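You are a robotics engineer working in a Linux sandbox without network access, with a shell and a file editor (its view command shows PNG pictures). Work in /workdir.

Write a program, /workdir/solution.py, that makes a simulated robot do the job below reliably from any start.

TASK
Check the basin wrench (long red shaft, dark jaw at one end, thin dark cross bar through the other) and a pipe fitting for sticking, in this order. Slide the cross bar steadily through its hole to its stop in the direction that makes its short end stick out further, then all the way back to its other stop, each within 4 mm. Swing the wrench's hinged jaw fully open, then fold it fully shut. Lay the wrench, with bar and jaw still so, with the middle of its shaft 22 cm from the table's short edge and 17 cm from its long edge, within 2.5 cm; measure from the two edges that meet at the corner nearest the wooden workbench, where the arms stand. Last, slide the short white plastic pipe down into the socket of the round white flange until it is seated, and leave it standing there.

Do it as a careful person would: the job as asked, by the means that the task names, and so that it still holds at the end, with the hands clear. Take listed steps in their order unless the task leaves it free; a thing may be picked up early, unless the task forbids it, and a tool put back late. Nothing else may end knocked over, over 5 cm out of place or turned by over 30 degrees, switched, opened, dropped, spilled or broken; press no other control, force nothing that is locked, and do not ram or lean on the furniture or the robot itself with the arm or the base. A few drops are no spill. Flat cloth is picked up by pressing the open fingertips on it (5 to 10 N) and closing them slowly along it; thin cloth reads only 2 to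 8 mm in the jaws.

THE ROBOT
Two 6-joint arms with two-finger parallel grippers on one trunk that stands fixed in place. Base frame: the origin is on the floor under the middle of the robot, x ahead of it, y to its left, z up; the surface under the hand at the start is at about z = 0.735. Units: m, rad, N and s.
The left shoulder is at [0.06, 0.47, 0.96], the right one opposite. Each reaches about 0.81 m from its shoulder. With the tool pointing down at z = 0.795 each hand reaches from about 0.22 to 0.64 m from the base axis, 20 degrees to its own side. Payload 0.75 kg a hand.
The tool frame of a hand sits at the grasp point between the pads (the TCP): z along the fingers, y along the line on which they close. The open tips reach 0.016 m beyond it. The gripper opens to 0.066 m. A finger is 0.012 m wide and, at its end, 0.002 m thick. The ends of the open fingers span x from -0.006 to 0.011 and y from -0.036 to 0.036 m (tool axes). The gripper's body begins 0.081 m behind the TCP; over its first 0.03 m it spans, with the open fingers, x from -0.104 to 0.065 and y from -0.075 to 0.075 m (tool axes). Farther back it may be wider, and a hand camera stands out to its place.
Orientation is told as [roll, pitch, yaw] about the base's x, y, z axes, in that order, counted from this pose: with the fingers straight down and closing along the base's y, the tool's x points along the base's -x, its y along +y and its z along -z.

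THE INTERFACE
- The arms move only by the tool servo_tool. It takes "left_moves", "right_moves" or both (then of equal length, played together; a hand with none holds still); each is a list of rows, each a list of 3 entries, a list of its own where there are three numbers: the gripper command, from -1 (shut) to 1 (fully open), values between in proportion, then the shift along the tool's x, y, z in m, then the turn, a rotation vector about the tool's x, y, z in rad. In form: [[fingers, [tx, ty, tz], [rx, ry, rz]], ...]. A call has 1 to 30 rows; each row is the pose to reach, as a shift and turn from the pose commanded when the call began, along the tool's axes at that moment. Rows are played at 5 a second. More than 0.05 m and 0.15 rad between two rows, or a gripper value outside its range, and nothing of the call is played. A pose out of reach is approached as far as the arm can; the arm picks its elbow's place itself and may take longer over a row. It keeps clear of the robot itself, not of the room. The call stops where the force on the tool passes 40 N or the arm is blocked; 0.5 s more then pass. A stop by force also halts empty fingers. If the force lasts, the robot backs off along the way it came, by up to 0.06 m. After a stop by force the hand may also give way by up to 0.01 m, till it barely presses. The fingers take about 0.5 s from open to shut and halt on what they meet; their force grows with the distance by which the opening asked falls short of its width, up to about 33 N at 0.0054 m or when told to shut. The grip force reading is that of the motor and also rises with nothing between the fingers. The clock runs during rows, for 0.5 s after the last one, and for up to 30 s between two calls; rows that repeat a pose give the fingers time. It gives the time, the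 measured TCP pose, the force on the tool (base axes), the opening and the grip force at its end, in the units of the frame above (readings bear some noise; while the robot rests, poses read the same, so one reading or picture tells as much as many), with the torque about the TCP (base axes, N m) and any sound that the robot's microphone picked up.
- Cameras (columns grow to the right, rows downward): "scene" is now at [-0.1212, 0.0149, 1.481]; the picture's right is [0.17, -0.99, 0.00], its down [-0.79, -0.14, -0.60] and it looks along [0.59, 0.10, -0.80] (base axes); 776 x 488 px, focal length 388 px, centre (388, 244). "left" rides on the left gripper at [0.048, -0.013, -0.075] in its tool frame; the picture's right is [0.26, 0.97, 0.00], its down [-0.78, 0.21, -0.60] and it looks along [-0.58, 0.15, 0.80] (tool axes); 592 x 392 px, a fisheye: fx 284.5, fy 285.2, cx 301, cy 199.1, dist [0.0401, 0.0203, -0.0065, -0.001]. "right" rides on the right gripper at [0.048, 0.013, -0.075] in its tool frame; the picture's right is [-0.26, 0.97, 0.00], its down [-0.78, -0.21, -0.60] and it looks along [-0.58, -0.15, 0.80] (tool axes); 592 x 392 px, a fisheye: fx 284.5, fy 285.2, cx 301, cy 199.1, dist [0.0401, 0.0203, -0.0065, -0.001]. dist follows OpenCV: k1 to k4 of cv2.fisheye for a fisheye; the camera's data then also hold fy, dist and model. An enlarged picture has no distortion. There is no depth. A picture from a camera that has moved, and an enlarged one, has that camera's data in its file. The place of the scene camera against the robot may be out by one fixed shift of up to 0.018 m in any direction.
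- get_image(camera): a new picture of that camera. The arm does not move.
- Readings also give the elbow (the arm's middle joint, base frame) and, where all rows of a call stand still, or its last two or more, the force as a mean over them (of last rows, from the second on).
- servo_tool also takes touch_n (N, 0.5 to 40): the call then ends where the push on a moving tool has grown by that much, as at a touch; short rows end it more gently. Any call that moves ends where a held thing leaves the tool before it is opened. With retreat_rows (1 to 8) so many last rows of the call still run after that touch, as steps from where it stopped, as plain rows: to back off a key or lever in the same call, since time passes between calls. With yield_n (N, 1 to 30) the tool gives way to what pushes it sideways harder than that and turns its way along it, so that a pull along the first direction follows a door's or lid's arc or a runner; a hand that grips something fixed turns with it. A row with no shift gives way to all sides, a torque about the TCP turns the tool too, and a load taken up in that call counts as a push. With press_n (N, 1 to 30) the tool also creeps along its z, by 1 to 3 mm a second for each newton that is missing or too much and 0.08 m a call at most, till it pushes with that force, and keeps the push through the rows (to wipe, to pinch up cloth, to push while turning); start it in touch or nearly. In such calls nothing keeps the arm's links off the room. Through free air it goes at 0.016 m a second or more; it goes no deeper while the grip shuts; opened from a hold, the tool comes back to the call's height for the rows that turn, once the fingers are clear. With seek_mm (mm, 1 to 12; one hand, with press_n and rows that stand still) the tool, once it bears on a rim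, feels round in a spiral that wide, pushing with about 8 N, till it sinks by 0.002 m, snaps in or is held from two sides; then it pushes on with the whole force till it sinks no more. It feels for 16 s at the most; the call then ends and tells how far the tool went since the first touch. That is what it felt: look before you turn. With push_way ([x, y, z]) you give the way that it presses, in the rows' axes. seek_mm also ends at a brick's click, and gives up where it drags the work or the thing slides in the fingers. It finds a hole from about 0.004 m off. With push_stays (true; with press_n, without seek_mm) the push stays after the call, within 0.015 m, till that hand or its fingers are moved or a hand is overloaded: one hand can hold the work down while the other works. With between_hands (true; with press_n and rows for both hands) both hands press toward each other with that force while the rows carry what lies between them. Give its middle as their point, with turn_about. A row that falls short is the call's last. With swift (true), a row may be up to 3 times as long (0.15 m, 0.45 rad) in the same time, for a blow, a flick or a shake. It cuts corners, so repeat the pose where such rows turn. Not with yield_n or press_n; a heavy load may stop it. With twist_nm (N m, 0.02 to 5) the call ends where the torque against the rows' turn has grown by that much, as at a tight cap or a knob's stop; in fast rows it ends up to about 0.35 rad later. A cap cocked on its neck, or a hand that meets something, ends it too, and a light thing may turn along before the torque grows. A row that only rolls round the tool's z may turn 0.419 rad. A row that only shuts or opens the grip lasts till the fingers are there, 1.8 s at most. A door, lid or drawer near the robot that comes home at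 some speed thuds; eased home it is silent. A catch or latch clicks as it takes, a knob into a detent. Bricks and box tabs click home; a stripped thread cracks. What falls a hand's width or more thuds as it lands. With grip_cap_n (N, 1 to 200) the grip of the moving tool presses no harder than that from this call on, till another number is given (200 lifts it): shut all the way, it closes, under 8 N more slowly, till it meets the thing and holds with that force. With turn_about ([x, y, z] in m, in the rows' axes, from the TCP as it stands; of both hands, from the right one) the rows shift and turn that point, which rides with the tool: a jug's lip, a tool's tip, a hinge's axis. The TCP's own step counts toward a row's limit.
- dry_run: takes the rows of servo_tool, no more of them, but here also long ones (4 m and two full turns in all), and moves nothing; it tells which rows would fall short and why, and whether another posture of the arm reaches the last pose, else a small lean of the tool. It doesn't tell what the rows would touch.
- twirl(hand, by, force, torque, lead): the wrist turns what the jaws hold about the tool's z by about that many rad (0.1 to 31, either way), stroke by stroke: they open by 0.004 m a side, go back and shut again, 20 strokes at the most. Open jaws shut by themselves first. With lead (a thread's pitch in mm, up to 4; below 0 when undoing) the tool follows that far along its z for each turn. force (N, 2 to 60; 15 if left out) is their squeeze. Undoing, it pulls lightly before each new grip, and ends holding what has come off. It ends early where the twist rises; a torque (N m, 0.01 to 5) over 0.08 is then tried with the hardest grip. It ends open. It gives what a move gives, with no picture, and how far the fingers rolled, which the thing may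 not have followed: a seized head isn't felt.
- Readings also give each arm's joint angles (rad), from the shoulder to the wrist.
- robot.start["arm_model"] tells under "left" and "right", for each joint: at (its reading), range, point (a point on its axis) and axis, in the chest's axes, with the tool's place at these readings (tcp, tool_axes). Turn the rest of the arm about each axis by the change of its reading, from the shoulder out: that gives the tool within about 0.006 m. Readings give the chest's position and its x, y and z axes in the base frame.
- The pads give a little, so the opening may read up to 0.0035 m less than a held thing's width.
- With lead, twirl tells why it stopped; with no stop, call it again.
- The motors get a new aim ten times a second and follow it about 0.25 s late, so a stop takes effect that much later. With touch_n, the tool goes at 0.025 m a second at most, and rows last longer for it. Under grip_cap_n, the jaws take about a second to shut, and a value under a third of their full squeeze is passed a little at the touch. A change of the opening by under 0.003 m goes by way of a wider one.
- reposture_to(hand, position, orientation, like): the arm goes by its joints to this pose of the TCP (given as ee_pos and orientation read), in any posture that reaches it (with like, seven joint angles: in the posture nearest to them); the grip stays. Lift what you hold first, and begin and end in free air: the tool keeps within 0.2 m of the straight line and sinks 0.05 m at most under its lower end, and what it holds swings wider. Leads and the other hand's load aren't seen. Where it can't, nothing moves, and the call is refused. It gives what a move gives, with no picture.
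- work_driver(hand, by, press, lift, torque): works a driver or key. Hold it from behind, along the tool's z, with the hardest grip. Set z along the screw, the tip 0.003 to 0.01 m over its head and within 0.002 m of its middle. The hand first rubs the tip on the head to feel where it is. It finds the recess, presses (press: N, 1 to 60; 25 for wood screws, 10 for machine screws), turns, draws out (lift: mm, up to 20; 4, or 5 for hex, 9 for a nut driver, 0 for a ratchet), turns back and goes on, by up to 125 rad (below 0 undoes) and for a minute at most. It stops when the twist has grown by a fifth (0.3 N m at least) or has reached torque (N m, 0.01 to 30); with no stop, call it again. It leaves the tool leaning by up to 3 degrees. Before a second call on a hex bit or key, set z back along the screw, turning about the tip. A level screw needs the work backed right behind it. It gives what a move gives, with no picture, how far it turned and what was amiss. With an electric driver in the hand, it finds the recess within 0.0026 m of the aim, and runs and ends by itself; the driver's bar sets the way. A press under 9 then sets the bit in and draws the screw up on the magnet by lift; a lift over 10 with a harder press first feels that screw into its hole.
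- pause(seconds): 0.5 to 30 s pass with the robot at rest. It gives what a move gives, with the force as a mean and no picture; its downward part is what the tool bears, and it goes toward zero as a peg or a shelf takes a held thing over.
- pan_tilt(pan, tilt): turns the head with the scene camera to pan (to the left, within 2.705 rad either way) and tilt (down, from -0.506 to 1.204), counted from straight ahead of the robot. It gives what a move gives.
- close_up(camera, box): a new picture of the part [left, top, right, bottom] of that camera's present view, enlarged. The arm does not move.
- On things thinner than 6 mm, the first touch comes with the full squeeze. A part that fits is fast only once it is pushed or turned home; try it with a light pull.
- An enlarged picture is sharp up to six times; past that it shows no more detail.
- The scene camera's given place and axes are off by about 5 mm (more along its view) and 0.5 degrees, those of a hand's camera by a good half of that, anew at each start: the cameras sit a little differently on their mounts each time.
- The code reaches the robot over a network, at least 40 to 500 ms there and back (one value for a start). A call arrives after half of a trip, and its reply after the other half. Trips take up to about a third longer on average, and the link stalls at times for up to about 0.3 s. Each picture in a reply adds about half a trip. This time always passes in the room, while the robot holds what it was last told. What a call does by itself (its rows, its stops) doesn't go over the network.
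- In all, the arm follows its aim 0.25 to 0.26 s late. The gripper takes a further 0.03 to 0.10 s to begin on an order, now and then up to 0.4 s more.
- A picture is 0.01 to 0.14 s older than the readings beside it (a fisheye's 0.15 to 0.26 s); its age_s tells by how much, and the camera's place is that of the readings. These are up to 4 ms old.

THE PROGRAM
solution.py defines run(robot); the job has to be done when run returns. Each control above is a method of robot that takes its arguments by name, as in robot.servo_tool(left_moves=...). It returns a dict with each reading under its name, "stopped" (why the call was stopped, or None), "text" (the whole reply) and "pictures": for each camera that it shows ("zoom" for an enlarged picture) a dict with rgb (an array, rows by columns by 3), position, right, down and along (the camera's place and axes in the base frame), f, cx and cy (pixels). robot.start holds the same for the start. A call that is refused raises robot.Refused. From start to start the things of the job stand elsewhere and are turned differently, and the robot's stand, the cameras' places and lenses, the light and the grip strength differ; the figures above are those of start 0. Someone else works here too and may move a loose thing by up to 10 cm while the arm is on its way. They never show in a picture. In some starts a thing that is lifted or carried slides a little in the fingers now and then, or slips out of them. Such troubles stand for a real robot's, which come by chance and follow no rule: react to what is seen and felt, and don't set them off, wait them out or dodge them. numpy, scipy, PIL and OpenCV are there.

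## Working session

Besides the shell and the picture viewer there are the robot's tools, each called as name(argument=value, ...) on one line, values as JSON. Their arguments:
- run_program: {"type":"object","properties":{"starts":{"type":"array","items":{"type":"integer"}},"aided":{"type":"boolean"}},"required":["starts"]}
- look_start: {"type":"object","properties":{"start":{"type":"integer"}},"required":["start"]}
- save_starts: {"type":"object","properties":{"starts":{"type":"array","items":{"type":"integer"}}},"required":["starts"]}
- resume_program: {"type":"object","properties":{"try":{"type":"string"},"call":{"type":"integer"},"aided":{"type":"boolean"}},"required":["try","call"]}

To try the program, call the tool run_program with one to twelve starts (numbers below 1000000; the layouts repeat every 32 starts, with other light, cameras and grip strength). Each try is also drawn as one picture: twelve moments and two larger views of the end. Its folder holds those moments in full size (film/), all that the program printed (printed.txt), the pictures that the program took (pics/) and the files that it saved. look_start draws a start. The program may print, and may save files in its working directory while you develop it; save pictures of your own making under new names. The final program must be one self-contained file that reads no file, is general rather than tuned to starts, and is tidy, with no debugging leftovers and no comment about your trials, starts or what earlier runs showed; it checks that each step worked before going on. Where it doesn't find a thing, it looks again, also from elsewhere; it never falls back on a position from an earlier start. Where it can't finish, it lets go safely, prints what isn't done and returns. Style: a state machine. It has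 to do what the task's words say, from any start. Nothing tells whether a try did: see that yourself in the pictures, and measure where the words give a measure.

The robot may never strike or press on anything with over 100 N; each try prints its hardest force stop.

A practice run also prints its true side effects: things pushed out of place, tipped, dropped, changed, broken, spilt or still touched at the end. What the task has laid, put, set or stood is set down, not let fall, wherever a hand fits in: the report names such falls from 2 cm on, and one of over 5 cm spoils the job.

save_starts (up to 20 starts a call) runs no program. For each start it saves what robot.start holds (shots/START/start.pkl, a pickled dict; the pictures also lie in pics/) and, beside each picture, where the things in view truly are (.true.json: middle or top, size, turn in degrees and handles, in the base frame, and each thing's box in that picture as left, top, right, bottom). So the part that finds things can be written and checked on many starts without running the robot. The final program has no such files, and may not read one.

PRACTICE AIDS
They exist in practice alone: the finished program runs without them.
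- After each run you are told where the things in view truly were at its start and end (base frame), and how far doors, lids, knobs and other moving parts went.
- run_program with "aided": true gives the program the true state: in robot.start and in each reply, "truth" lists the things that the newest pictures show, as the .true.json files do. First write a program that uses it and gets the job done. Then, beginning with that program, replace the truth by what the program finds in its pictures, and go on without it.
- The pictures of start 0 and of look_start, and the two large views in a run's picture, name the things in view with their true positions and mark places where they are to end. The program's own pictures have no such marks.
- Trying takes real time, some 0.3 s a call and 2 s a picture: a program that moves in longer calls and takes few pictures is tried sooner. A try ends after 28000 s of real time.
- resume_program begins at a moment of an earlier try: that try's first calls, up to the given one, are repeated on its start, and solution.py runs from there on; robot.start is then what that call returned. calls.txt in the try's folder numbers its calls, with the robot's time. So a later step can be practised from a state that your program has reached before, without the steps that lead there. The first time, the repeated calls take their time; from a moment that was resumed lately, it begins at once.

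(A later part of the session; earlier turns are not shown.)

```bash
cd /workdir; ls; wc -l src/*; cat src/g_job.py
```

```text
__pycache__
pics
runs
scratch
shots
solution.py
src
start0
tools
  182 src/a_geo.py
  139 src/b_fit.py
  339 src/c_arm.py
  325 src/d_things.py
  153 src/e_bench.py
  244 src/f_plan.py
  518 src/g_job.py
   63 src/z_dev.py
 1963 total
# ---------------------------------------------------------------- the job

CALIBRATION_VIEWS = [(0.24, 0, 0, 0), (0.24, 0.9, -0.3, 0), (0.26, 1.2, -0.2, -0.35), (0.22, 0.3, -0.5, 0.3), (0.28, -0.3, 0, -0.3),
                     (0.24, -1.0, -0.2, 0.3), (0.22, -0.8, -0.4, 0), (0.26, 0, -0.6, 0)]
SLACK = {SLIDE: 0.002, ANGLE: np.radians(4)}
BAR_OVERSHOOT, JAW_OVERSHOOT = 0.011, np.radians(4)
BAR_PRESS, TOUCH = 9.0, 3.5
GOAL_SLACK = 0.016
FLANGE_LEEWAY = 0.04
PIPE_BOX = (120, 0, 480, 340)
FINE_REACHES = (0.004, 0.002, 0.001, 0.0005)
ENTRY_SHORT, ENTRY_STEP, ENTRY_WEAVE, ENTRY_DEPTH = 0.004, 0.002, 0.03, 0.003
TRIES = 7


class Job:
    """A state machine: each state does a piece of work and returns the next state."""

    def __init__(self, robot):
        self.robot = robot
        self.arms = [Arm(robot, side) for side in ('left', 'right')]
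        self.bench = Bench(robot)
        self.wrench, self.flange, self.pipe = self.bench.things
        self.planner = Planner(self.bench, [])
        self.steps = {self.slide_bar_out: 'slide the cross bar out to its stop',
                      self.slide_bar_back: 'slide the cross bar back to its other stop',
                      self.swing_jaw: 'swing the jaw open and fold it shut',
                      self.lay_wrench: 'lay the wrench at its place',
                      self.check_wrench: 'check that the bar and the jaw have stayed at their stops',
                      self.seat_pipe: 'seat the pipe in the flange'}
        self.done = set()
        self.visits = collections.Counter()
        self.out = list(self.arms)
        self.in_hand = self.held_pipe = self.socket = None
        self.flange_home = None
        self.pipe_may_stand = False

    def run(self):
        self.run_from(self.set_up)  # dev
    def run_from(self, state):  # dev
        state = self.set_up  # final
        while state is not None:
            checkpoint(self, state.__name__)  # dev
            self.visits[state] += 1
            if self.visits[state] > TRIES * (4 if state in (self.survey, self.recover) else 1):
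                state = self.give_up
            log('==', state.__name__, report(self.robot))  # dev
            try:
                state = state()
                save_kept()  # dev
            except (Trouble, self.robot.Refused) as trouble:
                print('Trouble:', trouble)
                save_kept()  # dev
                state = self.recover

    def next_step(self):
        return next((step for step in self.steps if step not in self.done), self.check_all)

    def finish(self, step):
        self.done.add(step)
        self.planner.tried.clear()

    # ------------------------------------------------------------ states

    def set_up(self):
        """Finds the table, the wrench and its goal; each try looks another way."""
        bench = self.bench
        self.park()
        bench.find_table((0.0, 0.3, -0.3)[(self.visits[self.set_up] - 1) % 3])
        tiles = bench.tiles()
        if not bench.find(self.wrench, tiles, bench.middles, 0.25):
            raise Trouble('the wrench is not found')
        bench.find_goal(tiles)
        bench.find(self.flange, tiles, bench.middles, 0.25)
        return self.calibrate

    def calibrate(self):
        """Calibrates the arms that reach the work, and lines them up with the scene camera by the things that both see."""
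        bench = self.bench
        for arm in self.arms:
            if arm in self.planner.arms or norm((bench.goal - arm.shoulder)[:2]) > 0.7:
                continue
            marks = [(thing, thing.x) for thing in (self.wrench, self.flange) if bench.confirm(thing)]
            target = (bench.goal + self.wrench.x[:3]) / 2
            poses = [arm.viewpoint(target, *view) for view in CALIBRATION_VIEWS]
            views = [self.look_from(arm, T) for T in poses if T is not None]
            self.park()
            if len(views) < 6 or not arm.calibrate(views):
                raise Trouble('the %s arm could not be calibrated' % arm.side)
            self.line_up(arm, views, [thing for thing, x in marks if bench.confirm(thing) and norm((thing.x - x)[:2]) < 0.003])
            self.planner.arms.append(arm)
        return self.survey

    def survey(self):
        """Finds where everything lies now."""
        bench = self.bench
        self.park()
        tiles = bench.tiles()
        for thing in bench.things:
            if thing is self.pipe and self.pipe_may_stand and self.pipe_stands():
                continue
            if not bench.confirm(thing) and not (bench.find(thing, tiles, bench.middles, 0.25) and bench.confirm(thing)):
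                self.sweep(thing)
        if self.flange_home is None or norm((self.flange.x - self.flange_home)[:2]) > FLANGE_LEEWAY + 0.008:
            self.flange_home = self.flange.x
        bench.map_clutter(tiles)
        return self.next_step()

    def slide_bar_out(self):
        return self.slide_bar(self.slide_bar_out, BAR_TRAVEL, BAR_TRAVEL + BAR_OVERSHOOT)

    def slide_bar_back(self):
        return self.slide_bar(self.slide_bar_back, 0.0, -BAR_OVERSHOOT)

    def swing_jaw(self):
        """Swings the jaw to its open stop and back in one grip, for it does not stay open by itself."""
        wrench = self.wrench
        plan = self.plan_with_room(lambda x: self.planner.swinging(x, JAW_TRAVEL + JAW_OVERSHOOT))
        arm, T = plan.arm, self.grasp(plan)
        self.in_hand = None
        arm.follow(jaw_stroke(wrench.x, T, JAW_TRAVEL + JAW_OVERSHOOT), free=False)
        log('   stroke', arm.width, report(self.robot))  # dev
        wrench.x[ANGLE] = JAW_TRAVEL
        seen = wrench.track([arm.look()]) or self.bench.confirm(wrench)
        wrench.x[ANGLE] = wrap(yaw_of(arm.pose @ inv(plan.hold)) - wrench.x[3])
        log('   open', seen, np.degrees(wrench.x[ANGLE]).round(1), report(self.robot))  # dev
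        opened = seen and self.holds(plan) and abs(wrench.x[ANGLE] - JAW_TRAVEL) < SLACK[ANGLE]
        arm.follow(jaw_stroke(wrench.x, arm.pose, -JAW_OVERSHOOT), free=False)
        log('   stroke', arm.width, report(self.robot))  # dev
        if self.ends_at(plan, ANGLE, 0.0) and opened:
            self.finish(self.swing_jaw)
        return self.next_step()

    def lay_wrench(self):
        """Clears the wrench's place of the pipe and the flange, then carries it there."""
        planner, wrench, flange, pipe = self.planner, self.wrench, self.flange, self.pipe
        self.plan_with_room(planner.lifting)
        _, berth = planner.berth(self.flange_home)
        if berth is None:
            raise Trouble('the wrench cannot be carried to its place')
        log('berth', round(_, 2), ((berth[:2] - self.bench.goal[:2]) * 1000).round(), np.degrees(berth[3]).round())  # dev
        taken = wrench.discs(berth) + [0, 0, 0, 0.006]
        moves = [(wrench, berth)]
        if disc_gap(flange.discs(top=False), taken) < -0.002:
            options = planner.places(flange, self.flange_home, FLANGE_LEEWAY, 0.004, 0)
            moves.insert(0, (flange, planner.free_place(flange, options, taken, but=(wrench, pipe), margin=0)[1]))
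            taken = np.vstack([taken, flange.discs(moves[0][1])])
        if disc_gap(pipe.discs(top=False), taken) < 0.002:
            moves.insert(0, (pipe, self.pipe_place(taken)[1]))
        for thing, target in moves:
            self.carry(thing, target)
        self.finish(self.lay_wrench)
        return self.check_wrench

    def check_wrench(self):
        """Makes sure of the wrench's place, and that the bar and the jaw have stayed at their stops."""
        wrench = self.wrench
        self.park()
        if not self.bench.confirm(wrench):
            raise Trouble('the wrench is not where it was laid')
        if not self.wrench_lies_right():
            self.done.discard(self.lay_wrench)
        for j, step, point in ((SLIDE, self.slide_bar_back, (-0.115, -0.005, 0)), (ANGLE, self.swing_jaw, (0.13, -0.01, 0))):
            if not (wrench.seen[j] and wrench.x[j] < SLACK[j]):
                self.inspect(apply(wrench.pose, point), j)
            if wrench.x[j] > SLACK[j]:
                self.done -= {step, self.lay_wrench}
        if self.lay_wrench in self.done:
            self.finish(self.check_wrench)
        return self.survey

    def seat_pipe(self):
        """Takes up the pipe, from a better place if need be, and turns it upright by the socket."""
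        planner, pipe = self.planner, self.pipe
        plan = planner.seating_cost()(pipe.x)
        if plan.cost > 2.0:
            cost, place = self.pipe_place(np.zeros((0, 4)))
            if cost < plan.cost - 0.5:
                self.carry(pipe, place)
                return self.seat_pipe
        arm = plan.arm
        self.grasp(plan)
        _, T = planner.seat(arm, plan.hold)
        self.held_pipe, self.socket = held_frame(inv(plan.hold), T), self.flange.x[:3]
        arm.go(raised(arm.pose, 0.035), 0.007)
        self.pipe_may_stand = True
        arm.travel(past_socket(T), 0.045, apply(self.held_pipe, Pipe.bodies[0][0][0]))
        return self.find_socket

    def find_socket(self):
        """Looks at the held pipe, and at the socket past it."""
        arm = self.in_hand[0].arm
        arm.go(past_socket(self.hung(arm, PLATE_TOP)), 0.006)
        view = arm.look(PIPE_BOX)
        self.sight_pipe(arm, view)
        self.socket = self.sight_socket(arm, view, 1.25)
        log('   off', ((self.pipe_end(arm) - self.socket - Z * BOSS_TOP) * 1000).round(1), report(self.robot).split('|', 3)[-1])  # dev
        keep('insert', [view], G=self.held_pipe, tool=arm.pose, socket=self.socket, mount=arm.mount, first=True)  # dev
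        return self.enter_socket

    def enter_socket(self):
        """Dips the low edge of the tilted pipe into the socket, and weaves on toward the far wall till the whole end drops in."""
        arm = self.in_hand[0].arm
        for height in (0.015, 0.007, 0.003, 0):
            arm.go(self.hung(arm, BOSS_TOP + height, ENTRY_TILT, ENTRY_SHORT), 0.004, free=height > 0.005)
        for stage in range(5):
            arm.follow([self.hung(arm, BOSS_TOP - ENTRY_DEPTH - 0.0008 * s, ENTRY_TILT, ENTRY_SHORT - s * ENTRY_STEP)
                        @ frame(turn(Z * ENTRY_WEAVE * np.sin(2 * np.pi * s))) for s in stage + np.linspace(0, 1, 9)], free=False)
            log('   weave', ((self.pipe_end(arm) - self.socket - Z * BOSS_TOP) * 1000).round(1), report(self.robot).split('|', 3)[-1])  # dev
            if self.pipe_end(arm)[2] < self.socket[2] + BOSS_TOP - ENTRY_DEPTH:
                break
        self.socket = np.r_[self.pipe_end(arm)[:2], self.socket[2]]
        return self.push_home

    def push_home(self):
        """Sets the pipe upright, slides it down till it bears on its seat, and lets go."""
        arm = self.in_hand[0].arm
        arm.go(self.hung(arm, BOSS_TOP - 0.01), 0.002, free=False)
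        for height, push, slack in ((BOSS_TOP - 0.014, 0, 0.007), (PLATE_TOP, 0.005, 0.005)):
            T = self.hung(arm, height)
            arm.go(raised(T, -push), 0.002, free=False)
            log('   in', (gap(T, arm.pose) * 1000).round(1), report(self.robot))  # dev
            if arm.pose[2, 3] > T[2, 3] + slack:
                arm.go(raised(arm.pose, 0.04), 0.004)
                return self.find_socket
        socket = self.sight_socket(arm, arm.look(PIPE_BOX), 1.1)
        if norm((socket - self.pipe_end(arm))[:2]) > 0.008:
            raise Trouble('the pipe is not in the socket')
        self.flange.x = np.r_[socket[:2], self.flange.x[2:]]
        self.let_go(arm, 0.045, -arm.pose[:3, 2])
        arm.go(raised(arm.pose, 0.07))
        return self.check_all

    def check_all(self):
        """With the hands clear, makes sure that everything holds."""
        self.park()
        if not self.pipe_stands():
            raise Trouble('the pipe is not seated')
        if not (self.bench.confirm(self.wrench) and self.wrench_lies_right()):
            self.done.discard(self.check_wrench)
            raise Trouble('the wrench is not at its place')
        print('The job is done.')

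    def recover(self):
        self.free_hands()
        if self.bench.goal is None:
            return self.set_up
        return self.survey if self.visits[self.survey] else self.calibrate

    def give_up(self):
        try:
            self.free_hands()
            self.park()
        except (Trouble, self.robot.Refused) as trouble:
            print('Trouble:', trouble)
        print('Not done:', '; '.join(text for step, text in self.steps.items() if step not in self.done) or 'the last check')

    # ------------------------------------------------------------ looking

    def look_from(self, arm, T):
        self.bring(arm, T)
        return arm.look()

    def line_up(self, arm, views, things):
        """Shifts and turns an arm's frame so that it has these things where the scene camera has them."""
        for thing in things:
            keep('track', views, name=thing.name, x=thing.x, radius=0.06)  # dev
            seen = thing.in_depth(views, 0.06)
            if seen is not None:
                arm.base = flat_frame(*thing.x[:3], thing.x[3] - seen[3]) @ frame(p=-seen[:3])
                log('lined up', arm.side, thing.name, ((thing.x - seen)[:4] * 1000).round(1))  # dev
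                return
        raise Trouble('the %s arm could not be lined up with the scene camera' % arm.side)

    def sweep(self, thing):
        """Looks for a thing with the hands' cameras, all over the table within reach, the nearest places first."""
        bench = self.bench
        targets = [bench.goal + (dx, dy, 0) for dx in (-0.17, 0, 0.17) for dy in np.arange(-2, 3) * 0.17]
        for target in sorted(targets, key=lambda p: norm((p - thing.x[:3])[:2])):
            arm = min(self.planner.arms, key=lambda a: norm(a.shoulder - target))
            T = arm.viewpoint(target, 0.25) if bench.table.inside(target) > -0.03 else None
            if T is not None and bench.find(thing, [self.look_from(arm, T)], [target], 0.14):
                return
        raise Trouble('the %s is not found' % thing.name)

    def inspect(self, point, j):
        """Measures the bar or the jaw from close by."""
        wrench = self.wrench
        options = [(arm.cost([T]) + (arm not in self.out), arm, T) for arm in self.planner.arms for yaw in (0, 0.7, -0.7)
                   for T in [arm.viewpoint(point, 0.19, yaw)] if T is not None]
        for _, arm, T in sorted(options, key=first_of)[:3]:
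            if wrench.track([self.look_from(arm, T)]) and wrench.seen[j]:
                return
        raise Trouble('the wrench is unclear')

    def wrench_lies_right(self):
        log('off goal', ((self.wrench.x[:2] - self.bench.goal[:2]) * 1000).round(1))  # dev
        return norm(self.wrench.x[:2] - self.bench.goal[:2]) < GOAL_SLACK

    def pipe_stands(self):
        """Tells, and keeps in mind, whether the scene camera shows the pipe seated."""
        flange = self.flange
        view = self.bench.look(flange.x, 0.14)
        keep('stands', [view], x=flange.x)  # dev
        self.done.discard(self.seat_pipe)
        for dx, dy in itertools.product((0, -0.006, 0.006), repeat=2):
            fit = Fit([view], STANDING, standing_poses, np.r_[flange.x[:2] + (dx, dy), 0, 0, 0], STANDING_SPREAD, flange.reaches)
            log('   stands', (fit.x * 1000).round(1), [round(float(fit.support(b)), 2) for b in range(3)])  # dev
            if fit.support(0) > 0.5 and fit.support(2) > 0.85 and abs(fit.x[2]) < 0.003:
                self.done.add(self.seat_pipe)
                self.pipe.x = np.r_[fit.x[:2], self.pipe.x[2:]]
                return True
        return False

    # ------------------------------------------------------------ moving

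    def bring(self, arm, T):
        """Takes an empty hand to a pose, with the other arm out of the way."""
        self.park(but=arm)
        far = arm not in self.out
        self.out = [arm]
        arm.travel(T, 0.22 if far else 0.14 if self.pipe_may_stand else TALL_CLUTTER + 0.005)

    def park(self, but=None):
        for arm in [arm for arm in self.out if arm is not but]:
            arm.travel(frame(DOWN, (0.3, np.sign(arm.shoulder[1]) * 0.55, 1.05)), 0.25)
            self.out.remove(arm)

    def approach(self, plan):
        """Hovers over a grip till the hand's camera shows that the thing lies still under it. Gives the grip's pose."""
        if plan.arm is None:
            raise Trouble('no hand can take a grip that is needed')
        arm, thing = plan.arm, plan.thing
        T = thing.poses(thing.x)[plan.part] @ plan.hold
        log('plan', thing.name, plan.part, round(plan.cost, 2), arm.side, np.degrees(arm.joint_path([T])[0]).round())  # dev
        self.planner.tried.append((arm, T))
        for _ in range(5):
            if not thing.track([self.look_from(arm, raised(T, HOVER))]):
                thing.misses.append(thing.x)
                raise Trouble('the %s is not where it was' % thing.name)
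            last, T = T, thing.poses(thing.x)[plan.part] @ plan.hold
            if norm(gap(last, T)[:3]) < 0.005:
                return T
        raise Trouble('the %s does not lie still' % thing.name)

    def grasp(self, plan):
        """Comes down on a grip, eases off the table if the fingertips bear on it, and shuts them. Gives the pose of the grip as taken."""
        arm, T = plan.arm, self.approach(plan)
        arm.grip(plan.grip.opening)
        arm.go(raised(T, 0.03))
        bearings = []
        for height in (0.02, 0.01, 0):
            bearings.append(arm.bearing)
            arm.go(raised(T, height), 0.005, free=height > 0)
            if arm.pose[2, 3] - T[2, 3] > height + 0.003:
                arm.go(raised(T, height - 0.001), free=False)
            log('   down', (gap(raised(T, height), arm.pose) * 1000).round(1))  # dev
            if arm.pose[2, 3] - T[2, 3] > height + 0.0045:
                raise Trouble('the fingers came down on something')
        if arm.bearing > np.mean(bearings) + TOUCH:
            log('   touch', bearings, arm.bearing)  # dev
            arm.go(raised(T, arm.pose[2, 3] - T[2, 3] + 0.0015))
        arm.grip(0)
        log('   held', arm.width, (gap(T, arm.pose) * 1000).round(1), report(self.robot))  # dev
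        if not self.holds(plan):
            raise Trouble('the fingers missed the %s' % plan.thing.name)
        self.in_hand = plan, raised(T, arm.pose[2, 3] - T[2, 3])
        return self.in_hand[1]

    def let_go(self, arm, opening, way=Z):
        arm.relax()
        arm.grip(opening)
        self.in_hand = None
        arm.go(shifted(arm.pose, way * HOVER), 0.012)
        arm.grip(OPEN)

    def holds(self, plan):
        return abs(plan.arm.width - plan.grip.width) < 0.004

    def slide_bar(self, step, stop, beyond):
        """Slides the bar against a stop in one even stroke, pressing it down lightly so that the wrench stays put."""
        wrench = self.wrench
        plan = self.plan_with_room(lambda x: self.planner.sliding(x, beyond))
        T = self.grasp(plan)
        self.in_hand = None
        pressed = raised(T, -plan.arm.give(BAR_PRESS))
        log('   press', round(plan.arm.give(BAR_PRESS) * 1000, 1))  # dev
        plan.arm.follow([pressed] * 2 + bar_stroke(wrench.x, pressed, beyond), free=False)
        log('   stroke', (gap(bar_stroke(wrench.x, T, beyond)[-1], plan.arm.pose) * 1000).round(1), plan.arm.width, report(self.robot))  # dev
        if self.ends_at(plan, SLIDE, stop):
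            self.finish(step)
        return self.next_step()

    def ends_at(self, plan, j, stop):
        """Lets go of the bar or the jaw, and tells whether it is seen at this stop."""
        wrench, point = self.wrench, plan.arm.pose[:3, 3]
        wrench.x[j] = stop
        self.let_go(plan.arm, plan.grip.opening)
        if not (wrench.track([plan.arm.look()]) and wrench.seen[j]):
            self.inspect(point, j)
        return abs(wrench.x[j] - stop) < SLACK[j]

    def plan_with_room(self, plan_at):
        """The plan for some work on the wrench. Where that is cramped, it is first carried to a better place, well off its goal."""
        wrench, planner = self.wrench, self.planner
        plan = plan_at(wrench.x)
        if plan.cost > 1.8:
            options = [x for x in planner.places(wrench, wrench.x, 0.2, 0.02, 0.7) if norm(x[:2] - self.bench.goal[:2]) > 0.045]
            cost, place = planner.free_place(wrench, options, np.zeros((0, 4)), lambda x: plan_at(x).cost,
                                             lambda x: 0.4 * planner.swinging(x, JAW_TRAVEL).cost, lambda x: 0.3 * planner.lifting(x).cost)
            log('room', round(plan.cost, 2), round(cost, 2), place)  # dev
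            if cost < plan.cost - 0.2:
                self.carry(wrench, place)
                return plan_at(wrench.x)
        return plan

    def pipe_place(self, avoid):
        seating = self.planner.seating_cost()
        options = self.planner.places(self.pipe, self.pipe.x, 0.26, 0.02, 1.5)
        return self.planner.free_place(self.pipe, options, avoid, lambda x: seating(x).cost)

    def carry(self, thing, target):
        """Carries a thing low over the table and sets it down."""
        if target is None:
            raise Trouble('there is no place for the %s' % thing.name)
        plan = self.planner.carrying(thing, target)
        arm, T = plan.arm, self.grasp(plan)
        _, lift = self.planner.passage(thing, target, self.planner.passages(thing, target), arm, T)
        way = carried(thing, target, T, 0.01 if lift else 0.004, 0.05)
        E = way[-1]
        if lift:
            arm.weight = thing.weight
            arm.go(raised(T, LOW_LIFT), 0.005)
            log('   lifted', lift, (gap(raised(T, LOW_LIFT), arm.pose) * 1000).round(1), report(self.robot))  # dev
            if arm.pose[2, 3] < T[2, 3] + LOW_LIFT / 2:
                arm.strength = arm.moment(arm.q + arm.zero, thing.weight) - 0.4
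                raise Trouble('the %s is too heavy at this reach' % thing.name)
            arm.go(raised(T, lift), 0.006)
        arm.follow([raised(P, lift) for P in way], free=lift > 0)
        log('   carried', (gap(raised(E, lift), arm.pose) * 1000).round(1), arm.width, report(self.robot))  # dev
        if norm(gap(raised(E, lift), arm.pose)[:2]) > 0.012 or not self.holds(plan):
            self.planner.blocked.append((thing, lift))
            raise Trouble('the %s caught on something' % thing.name)
        self.in_hand = plan, E
        arm.go(raised(E, min(lift, 0.007)), 0.004, free=lift > 0)
        arm.go(raised(E, -0.002), 0.0025, free=False)
        log('   set', (gap(E, arm.pose) * 1000).round(1), report(self.robot))  # dev
        self.let_go(arm, plan.grip.opening)
        thing.x = np.r_[target[:4], thing.x[4:]]
        if not thing.track([arm.look()]):
            raise Trouble('the %s is not where it was set down' % thing.name)

    def pipe_end(self, arm):
        return apply(arm.pose @ self.held_pipe, X * PIPE_LENGTH / 2)

    def hung(self, arm, height, tilt=0.0, short=0.0):
        """The tool's pose at which the held pipe's lower end is at this height over the flange's origin.
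        The pipe may lean away from the hand, and its end fall short of the middle."""
        T, ahead = arm.pose, heading(arm.pose)
        T = frame(turn(np.cross(Z, ahead) * tilt) @ turn(np.cross((T @ self.held_pipe)[:3, 0], -Z)) @ T[:3, :3], T[:3, 3])
        return shifted(T, self.socket + Z * height - ahead * short - apply(T @ self.held_pipe, X * PIPE_LENGTH / 2))

    def sight_pipe(self, arm, view):
        """Corrects the pipe's pose in the tool's frame. The pads centre it, but it may have slid or tipped between them."""
        view = copy.copy(view)
        view.pose, view.features = arm.mount, edge_features(view.rgb, 0.5)

        def poses(x):
            return [self.held_pipe @ frame(turn([0, x[3], x[4]]), x[:3])]

        def fit(along, tilt, play):
            return Fit([view], Pipe.bodies, poses, [along, 0, 0, tilt, 0], [0.003, 0.0006, 0.002, play, 0.01], FINE_REACHES[1:])

        firm = [fit(along, 0, 0) for along in np.arange(-7, 8) * 0.002]
        tipped = [fit(along, tilt, 0.03) for along in np.arange(-4, 5) * 0.003 for tilt in (0.05, -0.05, 0.15, -0.15, 0.25, -0.25)]
        best = max(firm + tipped, key=lambda f: f.support() - 0.4 * abs(f.x[3]) - 3 * abs(f.x[0]))
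        log('   pipe', (best.x * 1000).round(1), round(float(best.support()), 2))  # dev
        if best.support() < 0.55 or not self.holds(self.in_hand[0]):
            raise Trouble('the pipe is not in the fingers as it should be')
        self.held_pipe = poses(best.x * [1, 0, 1, 1, 0])[0]

    def sight_socket(self, arm, view, least):
        """The flange's place, as this hand sees it past the pipe. Its plate and its boss must have this much support together."""
        flange, pipe_pose = self.flange, view.pose @ inv(arm.mount) @ self.held_pipe
        fit = max((Fit([view], flange.bodies + [Pipe.bodies[0][:1]], lambda x: flange.poses(np.r_[x, 0]) + [pipe_pose],
                       self.socket + (dx, dy, 0), (0.005, 0.005, 0.002), FINE_REACHES)
                   for dx, dy in itertools.product(np.arange(-2, 3) * 0.005, repeat=2)), key=lambda f: f.support(0) + f.support(1))
        log('   socket', ((fit.x - self.socket) * 1000).round(1), [round(float(fit.support(b)), 2) for b in range(2)])  # dev
        if fit.support(0) + fit.support(1) < least:
            raise Trouble('the flange is not where it was')
        return fit.x

    def free_hands(self):
        """Sets down what a hand holds, opens the fingers and lifts them clear."""
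        held, self.in_hand = self.in_hand, None
        if held is not None and held[0].arm.width > held[0].grip.width - 0.004:
            plan, T = held
            arm = plan.arm
            load = apply(inv(plan.hold), np.vstack([part[0] for part in plan.thing.bodies[0]]))
            if (arm.pose @ inv(plan.hold))[2, 2] < 0.8:
                arm.go(raised(arm.pose, 0.04), 0.005)
                arm.travel(raised(T, 0.03), 0.045, load)
            arm.go(raised(T, max(0.0, arm.pose[2, 3] - T[2, 3])), 0.01)
            arm.go(T, 0.003, free=False)
        for arm in self.out:
            if arm.fingers < 1:
                self.let_go(arm, max(arm.width + 0.015, 0.03))


def held_frame(G, T):
    """The held pipe's pose in the tool's frame, with +x toward the end that is down at the tool's pose T, and y along the tool's."""
    axis = G[:3, 0] * -np.sign((T @ G)[2, 0])
    return frame(np.array([axis, Y, np.cross(axis, Y)]).T, G[:3, 3])


def run(robot):
    robot = Spy(robot)  # dev
    Job(robot).run()
```

```bash
cd /workdir; cat src/e_bench.py; cat src/f_plan.py
```

```text
# ---------------------------------------------------------------- the table as the scene camera sees it

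GOAL_FROM_EDGES = np.array([0.22, 0.17])
MAP_MIDDLE, MAP_CELLS, MAP_CELL = np.array([0.45, 0.0]), 330, 0.002
LOW_CLUTTER = 0.025


def signed_distance(mask):
    mask = mask.astype(np.uint8)
    return (cv2.distanceTransform(1 - mask, cv2.DIST_L2, 5) - cv2.distanceTransform(mask, cv2.DIST_L2, 5)) * MAP_CELL


def large(mask, area):
    """Those patches of a map that are larger than this."""
    _, patches, stats, _ = cv2.connectedComponentsWithStats(mask)
    return (stats[:, cv2.CC_STAT_AREA] * MAP_CELL ** 2 > area)[patches] & (patches > 0)


class Bench:
    """The table, the job's things on it, and a map of all else that lies there."""

    def __init__(self, robot):
        self.robot = robot
        self.table, self.wrench, self.pipe, self.flange = Table(), Wrench(), Pipe(), Flange()
        self.things = [self.wrench, self.flange, self.pipe]
        self.whole = self.middles = self.goal = self.clutter = None
        self.lift = 0.0

    def look(self, middle=None, half=0.0):
        size = self.robot.start['pictures']['scene']['rgb'].shape[1::-1]
        box = [0, 0, *size]
        if middle is not None:
            uv = self.whole.project(np.c_[middle[:2] + TABLE_CORNERS * half, np.full(4, TABLE)])
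            box = np.r_[np.clip(uv.min(0), 0, np.subtract(size, 60)), np.clip(uv.max(0), 60, size)].round().astype(int).tolist()
        view = View(self.robot.close_up(camera='scene', box=box)['pictures']['zoom'])
        view.pose = shifted(view.told, Z * self.lift)
        view.blind = view.hit(view.pixels(), STAND_TOP)[..., 0] < STAND_FRONT + 0.005
        return view

    def tiles(self):
        return [self.look(middle, (0.25, 0.3)) for middle in self.middles]

    def find_table(self, pan):
        def before_robot(places, yaws):
            return places[..., 0] - TABLE_HALF[0] * abs(np.cos(yaws)) - TABLE_HALF[1] * abs(np.sin(yaws)) > -0.1

        self.robot.pan_tilt(pan=pan, tilt=0.85)
        self.middles = [turn(Z * pan) @ [0.43, y, 0] for y in (0, -0.3, 0.3)]
        self.whole = self.look()
        found = self.table.sightings([self.whole], np.array([0.6, 0]), 0.8, allowed=before_robot)
        if not found or found[0][1].support() < 0.4:
            raise Trouble('the table is not found')
        self.table.x = found[0][1].x

    def find_goal(self, tiles):
        """Corrects the camera's height by the wrench's length, then measures off the goal from the corner nearest the robot.
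        A jaw that seems a little open is more likely a wrong length."""
        wrench, table = self.wrench, self.table
        view = self.look(wrench.x, wrench.size + 0.01)
        pixel, trials = view.project(wrench.x[:3]), []
        for lift in np.arange(-0.03, 0.031, 0.004):
            view.pose = shifted(view.told, Z * lift)
            for _, fit in wrench.sightings([view], view.hit(pixel, wrench.x[2]), 0.015, 0.03, count=2)[:1]:
                fit = wrench.refined([view], fit)
                trials.append((fit.support() - 0.6 * min(abs(fit.x[ANGLE]), 0.25), lift, fit.x))
        score, lift, x = max(trials, key=first_of, default=(0, None, None))
        if score < wrench.least_support - 0.15:
            raise Trouble('the wrench is unclear')
        view.pose = shifted(view.told, Z * lift)
        fit = Fit([view], wrench.bodies, wrench.poses, x, np.r_[0.01, 0.01, 0.005, wrench.spread[3:5], 0.005], (0.002, 0.001))
        self.lift, wrench.x = lift + x[2] - fit.x[2], np.r_[fit.x[:2], x[2], fit.x[3:]]
        for view in [self.whole] + tiles:
            view.pose = shifted(view.told, Z * self.lift)
        table.x = table.fit([self.whole] + tiles, table.x).x
        corner = min(TABLE_CORNERS, key=lambda c: norm(apply(table.pose, [*c * TABLE_HALF, 0])[:2]))
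        self.goal = apply(table.pose, [*corner * (TABLE_HALF - GOAL_FROM_EDGES), 0])
        log('table', table.x.round(4), round(float(fit.support()), 2), 'lift', round(self.lift, 4), 'goal', self.goal.round(4))  # dev

    def on_table(self, places, yaws):
        return self.table.inside(places) > 0

    def confirm(self, thing):
        """Tells whether a close picture shows the thing at its last known place."""
        return thing.placed and thing.track([self.look(thing.x, thing.size + 0.01)])

    def find(self, thing, views, middles, radius):
        """Searches pictures for a thing, and takes the best place that it was not shown to be away from."""
        found = [(score, fit, view) for view, middle in zip(views, middles)
                 for score, fit in thing.sightings([view], middle, radius, allowed=self.on_table)]
        log('   find', thing.name, [(round(float(s), 2), round(float(f.support()), 2), f.x[:2].round(3).tolist()) for s, f, _ in sorted(found, key=first_of, reverse=True)[:5]])  # dev
        for score, fit, view in sorted(found, key=first_of, reverse=True):
            if score > thing.least_score and thing.merit(view, fit) > thing.least_support and not thing.refuted(fit.x):
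                thing.adopt([view], fit)
                thing.placed = True
                return True
        return False

    def map_clutter(self, views):
        """Maps the distance to whatever else lies on the table, and to the big dark things, which are tall and overhang their shadows.
        A clear wrapping shows only as a slight dimming round its contents."""
        size = 2 * MAP_CELLS + 1
        busy, dim, dark, black, own, shade = np.zeros((6, size, size), np.uint8)
        for view in views:
            rgb, shown = view.from_above(MAP_MIDDLE, MAP_CELLS, MAP_CELL, TABLE)
            L = (np.log(rgb + 6.0) - np.log(view.white + 6.0)).astype(np.float32)
            light = L.mean(2)
            sharp = np.abs(light - cv2.GaussianBlur(light, (0, 0), 1.5)) > 0.09
            busy |= shown & (sharp | (np.ptp(L, axis=2) > 0.6) | (light < -1.7))
            dim |= shown & (np.abs(light - cv2.dilate(cv2.blur(light, (5, 5)), np.ones((41, 41))) + 0.32) < 0.17)
            dark |= shown & (L.max(2) < -0.8)
            black |= shown & (light < -1.6)
        for x, y, top, radius in np.vstack([thing.discs() for thing in self.things]):
            for point in views[0].hit(views[0].project([[x, y, TABLE], [x, y, top]]), TABLE):
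                cv2.circle(own, self.cells(point).tolist(), int((radius + 0.009) / MAP_CELL), 1, -1)
                cv2.circle(shade, self.cells(point).tolist(), int((radius + 0.008 + 0.7 * (top - TABLE)) / MAP_CELL), 1, -1)
        s = np.arange(-MAP_CELLS, MAP_CELLS + 1) * MAP_CELL
        busy &= self.table.inside(np.dstack(np.meshgrid(s, s)) + MAP_MIDDLE) > 0.022
        low = large(cv2.morphologyEx(busy * (1 - shade), cv2.MORPH_CLOSE, np.ones((5, 5))), 0.0001)
        low |= (signed_distance(low) < 0.014) & (busy > own)
        low |= (signed_distance(low) < 0.026) & (cv2.morphologyEx(dim, cv2.MORPH_OPEN, np.ones((4, 4))) > shade)
        dark |= signed_distance(cv2.medianBlur(black * low, 11)) < 0.012
        dark = large(cv2.medianBlur(dark * (1 - own) * (signed_distance(low) < 0.035), 11), 0.008)
        tall = signed_distance(signed_distance(dark) < 0.03) < -0.028
        self.clutter = [(signed_distance(low) + 0.003, LOW_CLUTTER), (signed_distance(tall), TALL_CLUTTER)]

    def cells(self, points):
        return np.clip(np.round((points[..., :2] - MAP_MIDDLE) / MAP_CELL).astype(int) + MAP_CELLS, 0, 2 * MAP_CELLS)

    def clutter_gap(self, discs):
        """How far discs (x, y, the height of their bottom, radius) keep from the clutter."""
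        c, r = self.cells(discs).T
        return min(np.maximum(distance[r, c] - discs[:, 3], discs[:, 2] - TABLE - top).min() for distance, top in self.clutter)

    def crowding(self, discs, *but):
        """Grows as discs near the clutter or the job's things."""
        others = np.vstack([np.zeros((0, 4))] + [thing.discs() for thing in self.things if thing not in but])
        return 0.5 * nearness(self.clutter_gap(discs)) + nearness(disc_gap(discs, others))

    def exposure(self, discs):
        """Grows as a thing nears the table's rim or goes out of sight behind the robot's stand."""
        rim = (self.table.inside(discs) - discs[:, 3]).min()
        return nearness((rim - 0.01) / 4) + 0.3 * nearness((discs[:, 0].min() - STAND_FRONT - 0.02) / 4)


def disc_gap(discs, others):
    apart = norm(discs[:, None, :2] - others[:, :2]) - discs[:, None, 3] - others[:, 3]
    return np.maximum(apart, discs[:, None, 2] - others[:, 2]).min(initial=1.0)


def nearness(distance):
    return max(0.0, 1 - distance / 0.006) ** 2


# ---------------------------------------------------------------- choosing grips and places

HOVER, LOW_LIFT, HIGH_LIFT = 0.055, 0.018, 0.046
TIP_FLOOR = TABLE + 0.0025
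ENTRY_TILT = 0.25
HAND_DISCS = np.array([(x, y, -0.081) for x in np.linspace(-0.094, 0.055, 5) for y in np.linspace(-0.065, 0.065, 5)])

Grip = collections.namedtuple('Grip', 'point closing opening width floor leans rolls')
Plan = collections.namedtuple('Plan', 'cost arm thing part grip hold')
NO_PLAN = Plan(np.inf, *[None] * 5)

BAR_GRIPS = [Grip((-0.1206, -0.0225, -0.001), 0.1, 0.030, 0.0089, TIP_FLOOR + 0.001, (0, -0.15, 0.15), (0, -0.12, 0.12))]
JAW_GRIPS = [Grip((-0.001, -0.028, 0), 0, 0.044, 0.026, TIP_FLOOR + 0.001, (0, -0.2, 0.2, -0.4, 0.4), (0, -0.15, 0.15))]
SHAFT_GRIPS = [Grip((x, 0, 0), np.pi / 2, 0.030, 0.016, TIP_FLOOR - 0.0005, (0, -0.25, 0.25, -0.45, 0.45), (0,))
               for x in (0, -0.008, 0.008)]
BOSS_GRIPS = [Grip((0, 0, 0.022), closing, 0.05, 0.031, TABLE + 0.011, (0, -0.3, 0.3, -0.55, 0.55), (0,))
              for closing in np.arange(0, 3.1, np.pi / 6)]
PIPE_GRIPS = [Grip((0, 0, 0), np.pi / 2, 0.042, 0.0195, TIP_FLOOR - 0.0005, (0, -0.25, 0.25, -0.5, 0.5), (0, -0.15, 0.15))]
SEATING_GRIPS = [PIPE_GRIPS[0]._replace(point=(x, 0, 0), leans=(-0.4, -0.55, -0.7)) for x in (-0.018, 0.018)]
CARRYING_GRIPS = {Wrench: SHAFT_GRIPS, Flange: BOSS_GRIPS, Pipe: PIPE_GRIPS}


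def pinch(point, closing, lean, roll, grip):
    """The tool's pose with the point between the fingers and their lowest corner at the grip's floor."""
    R = turn(Z * (closing - np.pi / 2)) @ turn(X * roll) @ turn(Y * lean) @ DOWN
    lowest = min(R[2] @ [x, y * grip.opening / 2, 0] for x in (-0.005, 0.005) for y in (-1, 1))
    depth = (point[2] + lowest - grip.floor) / -R[2, 2]
    return frame(R, point - R @ [0.004, 0, TIP - depth])


def pinches(part, grip):
    """The ways to take a grip of a part that lies at this pose, each with a cost for its slant."""
    point = apply(part, grip.point)
    for flip, lean, roll in itertools.product((0, np.pi), grip.leans, grip.rolls):
        yield 0.6 * abs(lean) + 2.5 * abs(roll), pinch(point, yaw_of(part) + grip.closing + flip, lean, roll, grip)


def hand_discs(T, opening):
    """The room that the open fingers and the hand's body take."""
    fingers = [(0.003, side * (opening / 2 + out), z, radius) for side in (-1, 1)
               for out, z, radius in ((0.001, TIP, 0.005), (0.003, TIP - 0.008, 0.007), (0.006, TIP - 0.02, 0.01))]
    discs = np.vstack([fingers, np.c_[HAND_DISCS, np.full(len(HAND_DISCS), 0.012)]])
    return np.c_[apply(T, discs[:, :3]), discs[:, 3]]


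def raised(T, height):
    return shifted(T, Z * height)


def bar_stroke(x, T, slide):
    return between(T, shifted(T, turn(Z * x[3]) @ Y * (x[4] - slide)), 0.0018)


def jaw_stroke(x, T, angle):
    pivot = apply(flat_frame(*x[:4]), JAW_PIVOT)
    return [swung(T, pivot, Z * a) for a in np.linspace(0, angle - x[5], int(abs(angle - x[5]) / 0.05) + 2)[1:]]


def stand_gap(discs):
    return (discs[:, 0] - discs[:, 3]).min() - STAND_FRONT


def route(thing, target, n):
    """A thing's places on its way to a target. The way bows out where it would pass close by the robot's stand."""
    s = np.linspace(0, 1, n + 1)[1:]
    way = thing.x + np.outer(s, target - thing.x)
    if min(thing.x[0], target[0]) - thing.size < STAND_FRONT + 0.03:
        way[:, 0] += np.clip([0.03 - stand_gap(thing.discs(x)) for x in way], 0, 0.15 * np.minimum(s, 1 - s))
    return way


def carried(thing, target, T, step, angle):
    """The tool's poses that take a thing along its route, from a grip at T."""
    n = int(max(norm((target - thing.x)[:2]) / step, abs(target[3] - thing.x[3]) / angle)) + 1
    return [flat_frame(*x[:4]) @ inv(thing.pose) @ T for x in route(thing, target, n)]


def upright(place, azimuth):
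    """The pose of the pipe with its +x end down at a place."""
    R = turn(Z * azimuth)
    return frame(np.array([-Z, R @ Y, R @ X]).T, place + Z * PIPE_LENGTH / 2)


def heading(T):
    """The level way in which the fingers point."""
    return unit(T[:3, 2] * [1, 1, 0])


def past_socket(T):
    """The tool's pose, from the one T with the pipe seated, at which its camera sees the whole socket in front of the pipe."""
    return shifted(T, heading(T) * 0.022 + Z * 0.045)


def cheapest(options, rough, *finer, most=250):
    """The option with the least sum of costs, and that sum. The finer costs are reckoned only while an option may still win."""
    best, least = None, np.inf
    for cost, option in sorted(((rough(option), option) for option in options), key=first_of)[:most]:
        for more in finer:
            if cost < least - 0.05:
                cost += more(option)
            else:
                break
        else:
            if cost < least:
                best, least = option, cost
    return least, best


class Planner:
    """Weighs arms, grips and places. A cost under 1 is easy; over 2, something is in the way or hard to reach."""

    def __init__(self, bench, arms):
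        self.bench, self.arms = bench, arms
        self.tried, self.blocked = [], []

    def grudge(self, arm, T):
        return sum(other is arm and norm(gap(T, F) * [10, 10, 10, 1, 1, 1]) < 0.2 for other, F in self.tried) * 0.6

    def plan(self, thing, x, body, grips, motion, more=None):
        """The best arm and grip for a motion, which gives the tool's poses that follow the pose of the grip.
        A further cost may be given as a function of the arm and that pose."""
        part = thing.poses(x)[body]

        def reach(option):
            arm, grip, _, T = option
            poses = motion(T)
            return arm.cost([raised(T, HOVER), T] + poses + [raised(poses[-1], HOVER)]) + self.grudge(arm, T)

        def room(option):
            _, grip, _, T = option
            return self.bench.crowding(np.vstack([hand_discs(P, grip.opening) for P in [T] + motion(T)]), thing)

        def rest(option):
            return more(option[0], option[3]) if more else 0.0

        options = [(arm, grip, slant + 0.03 * k, T) for k, grip in enumerate(grips) for slant, T in pinches(part, grip) for arm in self.arms]
        cost, option = cheapest(options, lambda option: option[2], reach, room, rest)
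        if option is None:
            return NO_PLAN
        arm, grip, _, T = option
        return Plan(cost, arm, thing, body, grip, inv(part) @ T)

    def sliding(self, x, slide):
        wrench = self.bench.wrench
        plan = self.plan(wrench, x, 1, BAR_GRIPS, lambda T: bar_stroke(x, T, slide)[-1:])
        swept = wrench.discs(np.r_[x[:4], slide, x[5]], top=False)[len(wrench.room[0]):-len(wrench.room[2])]
        return plan._replace(cost=plan.cost + 0.5 * self.bench.crowding(swept, wrench))

    def swinging(self, x, angle):
        return self.plan(self.bench.wrench, x, 2, JAW_GRIPS, lambda T: jaw_stroke(x, T, angle)[::-6][::-1])

    def lifting(self, x):
        wrench = self.bench.wrench
        return self.plan(wrench, x, 0, SHAFT_GRIPS[:1], lambda T: [T], lambda arm, T: 2.5 * (not arm.can_carry([T, raised(T, LOW_LIFT)], wrench.weight)))

    def passages(self, thing, target):
        """The costs and heights for taking a thing past all that lies on its way to a place, the best first. At no height it is drawn."""
        way = np.vstack([thing.discs(x, top=False) for x in route(thing, target, 11)])
        stand = nearness((stand_gap(way) - 0.004) / 2)
        return sorted((extra + self.bench.crowding(way + [0, 0, lift - 0.008, 0], thing) + self.blocked.count((thing, lift)), lift)
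                      for lift, extra in ((LOW_LIFT, 0.2 * stand), (HIGH_LIFT, 0.6 + stand), (0, 1.0)))

    def passage(self, thing, target, passages, arm, T):
        """The best of these passages that an arm has the strength for, from a grip at T."""
        way = [T] + carried(thing, target, T, 0.05, 0.3)
        return next((cost, lift) for cost, lift in passages if not lift or arm.can_carry([T] + [raised(P, lift) for P in way], thing.weight))

    def carrying(self, thing, target):
        """The plan for carrying a thing; its cost leaves out that of the best passage."""
        passages = self.passages(thing, target)
        return self.plan(thing, thing.x, 0, CARRYING_GRIPS[type(thing)], lambda T: carried(thing, target, T, 0.15, 0.8),
                         lambda arm, T: self.passage(thing, target, passages, arm, T)[0] - passages[0][0])

    def seat(self, arm, hold):
        """The cost and the tool's pose for seating the pipe, with the tool at this pose in the pipe's frame."""
        bench, seat = self.bench, self.bench.flange.x[:3] + Z * PLATE_TOP

        def reach(T):
            tilted = raised(swung(T, seat, np.cross(Z, heading(T)) * ENTRY_TILT), BOSS_TOP)
            return arm.cost([past_socket(T), tilted, T, T @ frame(p=-Z * 0.04)])

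        down = np.eye(4) if hold[0, 2] > 0 else flat_frame(0, 0, 0, np.pi)
        poses = [upright(seat, a) @ down @ hold for a in np.arange(-np.pi, np.pi, 0.17)]
        return cheapest(poses, lambda T: abs(wrap(np.arctan2(T[1, 2], T[0, 2]) - arm.azimuth(T[:3, 3]))) * 0.2,
                        lambda T: 2 * nearness((apply(T, HAND_BODY)[:, 2].min() - TABLE - 0.008) / 4),
                        reach, lambda T: bench.crowding(hand_discs(T, 0.03), bench.pipe), most=16)

    def seating_cost(self):
        """A function that gives the plan for seating the pipe from a place."""
        known = {}

        def seating(x):
            def afterwards(arm, T):
                hold = inv(flat_frame(*x[:4])) @ T
                key = arm.side, round(abs(hold[0, 2]), 2), round(hold[0, 3] * np.sign(hold[0, 2]), 2)
                if key not in known:
                    known[key] = self.seat(arm, hold)[0]
                return known[key]

            return self.plan(self.bench.pipe, x, 0, SEATING_GRIPS, lambda T: [T], afterwards)

        return seating

    def places(self, thing, middle, radius, step, swing):
        s = np.arange(-(radius // step), radius // step + 1) * step
        turns = np.arange(-(swing // 0.2), swing // 0.2 + 1) * 0.2
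        return [np.r_[middle[:2] + (dx, dy), thing.x[2], thing.x[3] + a, thing.x[4:]]
                for dx, dy, a in itertools.product(s, s, turns) if np.hypot(dx, dy) <= radius]

    def effort(self, thing, x):
        return 2 * norm((x - thing.x)[:2]) + 0.2 * abs(x[3] - thing.x[3])

    def free_place(self, thing, options, avoid, *finer, but=(), margin=0.006):
        """The cost and the best of these places to carry a thing to, clear of all else and of the discs to avoid."""
        bench = self.bench

        def rough(x):
            discs = thing.discs(x, top=False) + [0, 0, 0, margin]
            return self.effort(thing, x) + bench.exposure(discs) + bench.crowding(discs, thing, *but) + nearness(disc_gap(discs, avoid))

        return cheapest(options, rough, lambda x: self.passages(thing, x)[0][0], *finer, lambda x: self.carrying(thing, x).cost)

    def berth(self, flange_home):
        """How the wrench is to lie at the goal. Being in the way counts against the pipe's and the flange's present places."""
        bench = self.bench
        wrench, pipe, flange = bench.wrench, bench.pipe, bench.flange

        def rough(x):
            discs = wrench.discs(x, top=False)
            in_way = disc_gap(discs, flange.discs())
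            shift = max(0.0, PLATE_RADIUS + 0.008 - (norm(discs[:, :2] - flange_home[:2]) - discs[:, 3]).min())
            return (self.effort(wrench, x) + (norm(x[:2] - bench.goal[:2]) / 0.012) ** 2 + 0.1 * bench.exposure(discs)
                    + nearness(bench.clutter_gap(discs)) + min(1.0, nearness(disc_gap(discs, pipe.discs()) - 0.006))
                    + min(nearness(in_way - 0.002), 1 + (shift / 0.032) ** 4))

        def reach(x):
            move, passages = flat_frame(*x[:4]) @ inv(wrench.pose), self.passages(wrench, x)
            ways = [(slant, arm, T) for slant, T in pinches(wrench.pose, SHAFT_GRIPS[0]) for arm in self.arms]
            return cheapest(ways, first_of, lambda way: way[1].cost([way[2], move @ way[2]]),
                            lambda way: self.passage(wrench, x, passages, *way[1:])[0])[0]

        return cheapest(self.places(wrench, bench.goal, 0.0121, 0.004, 1.3), rough, reach)
```

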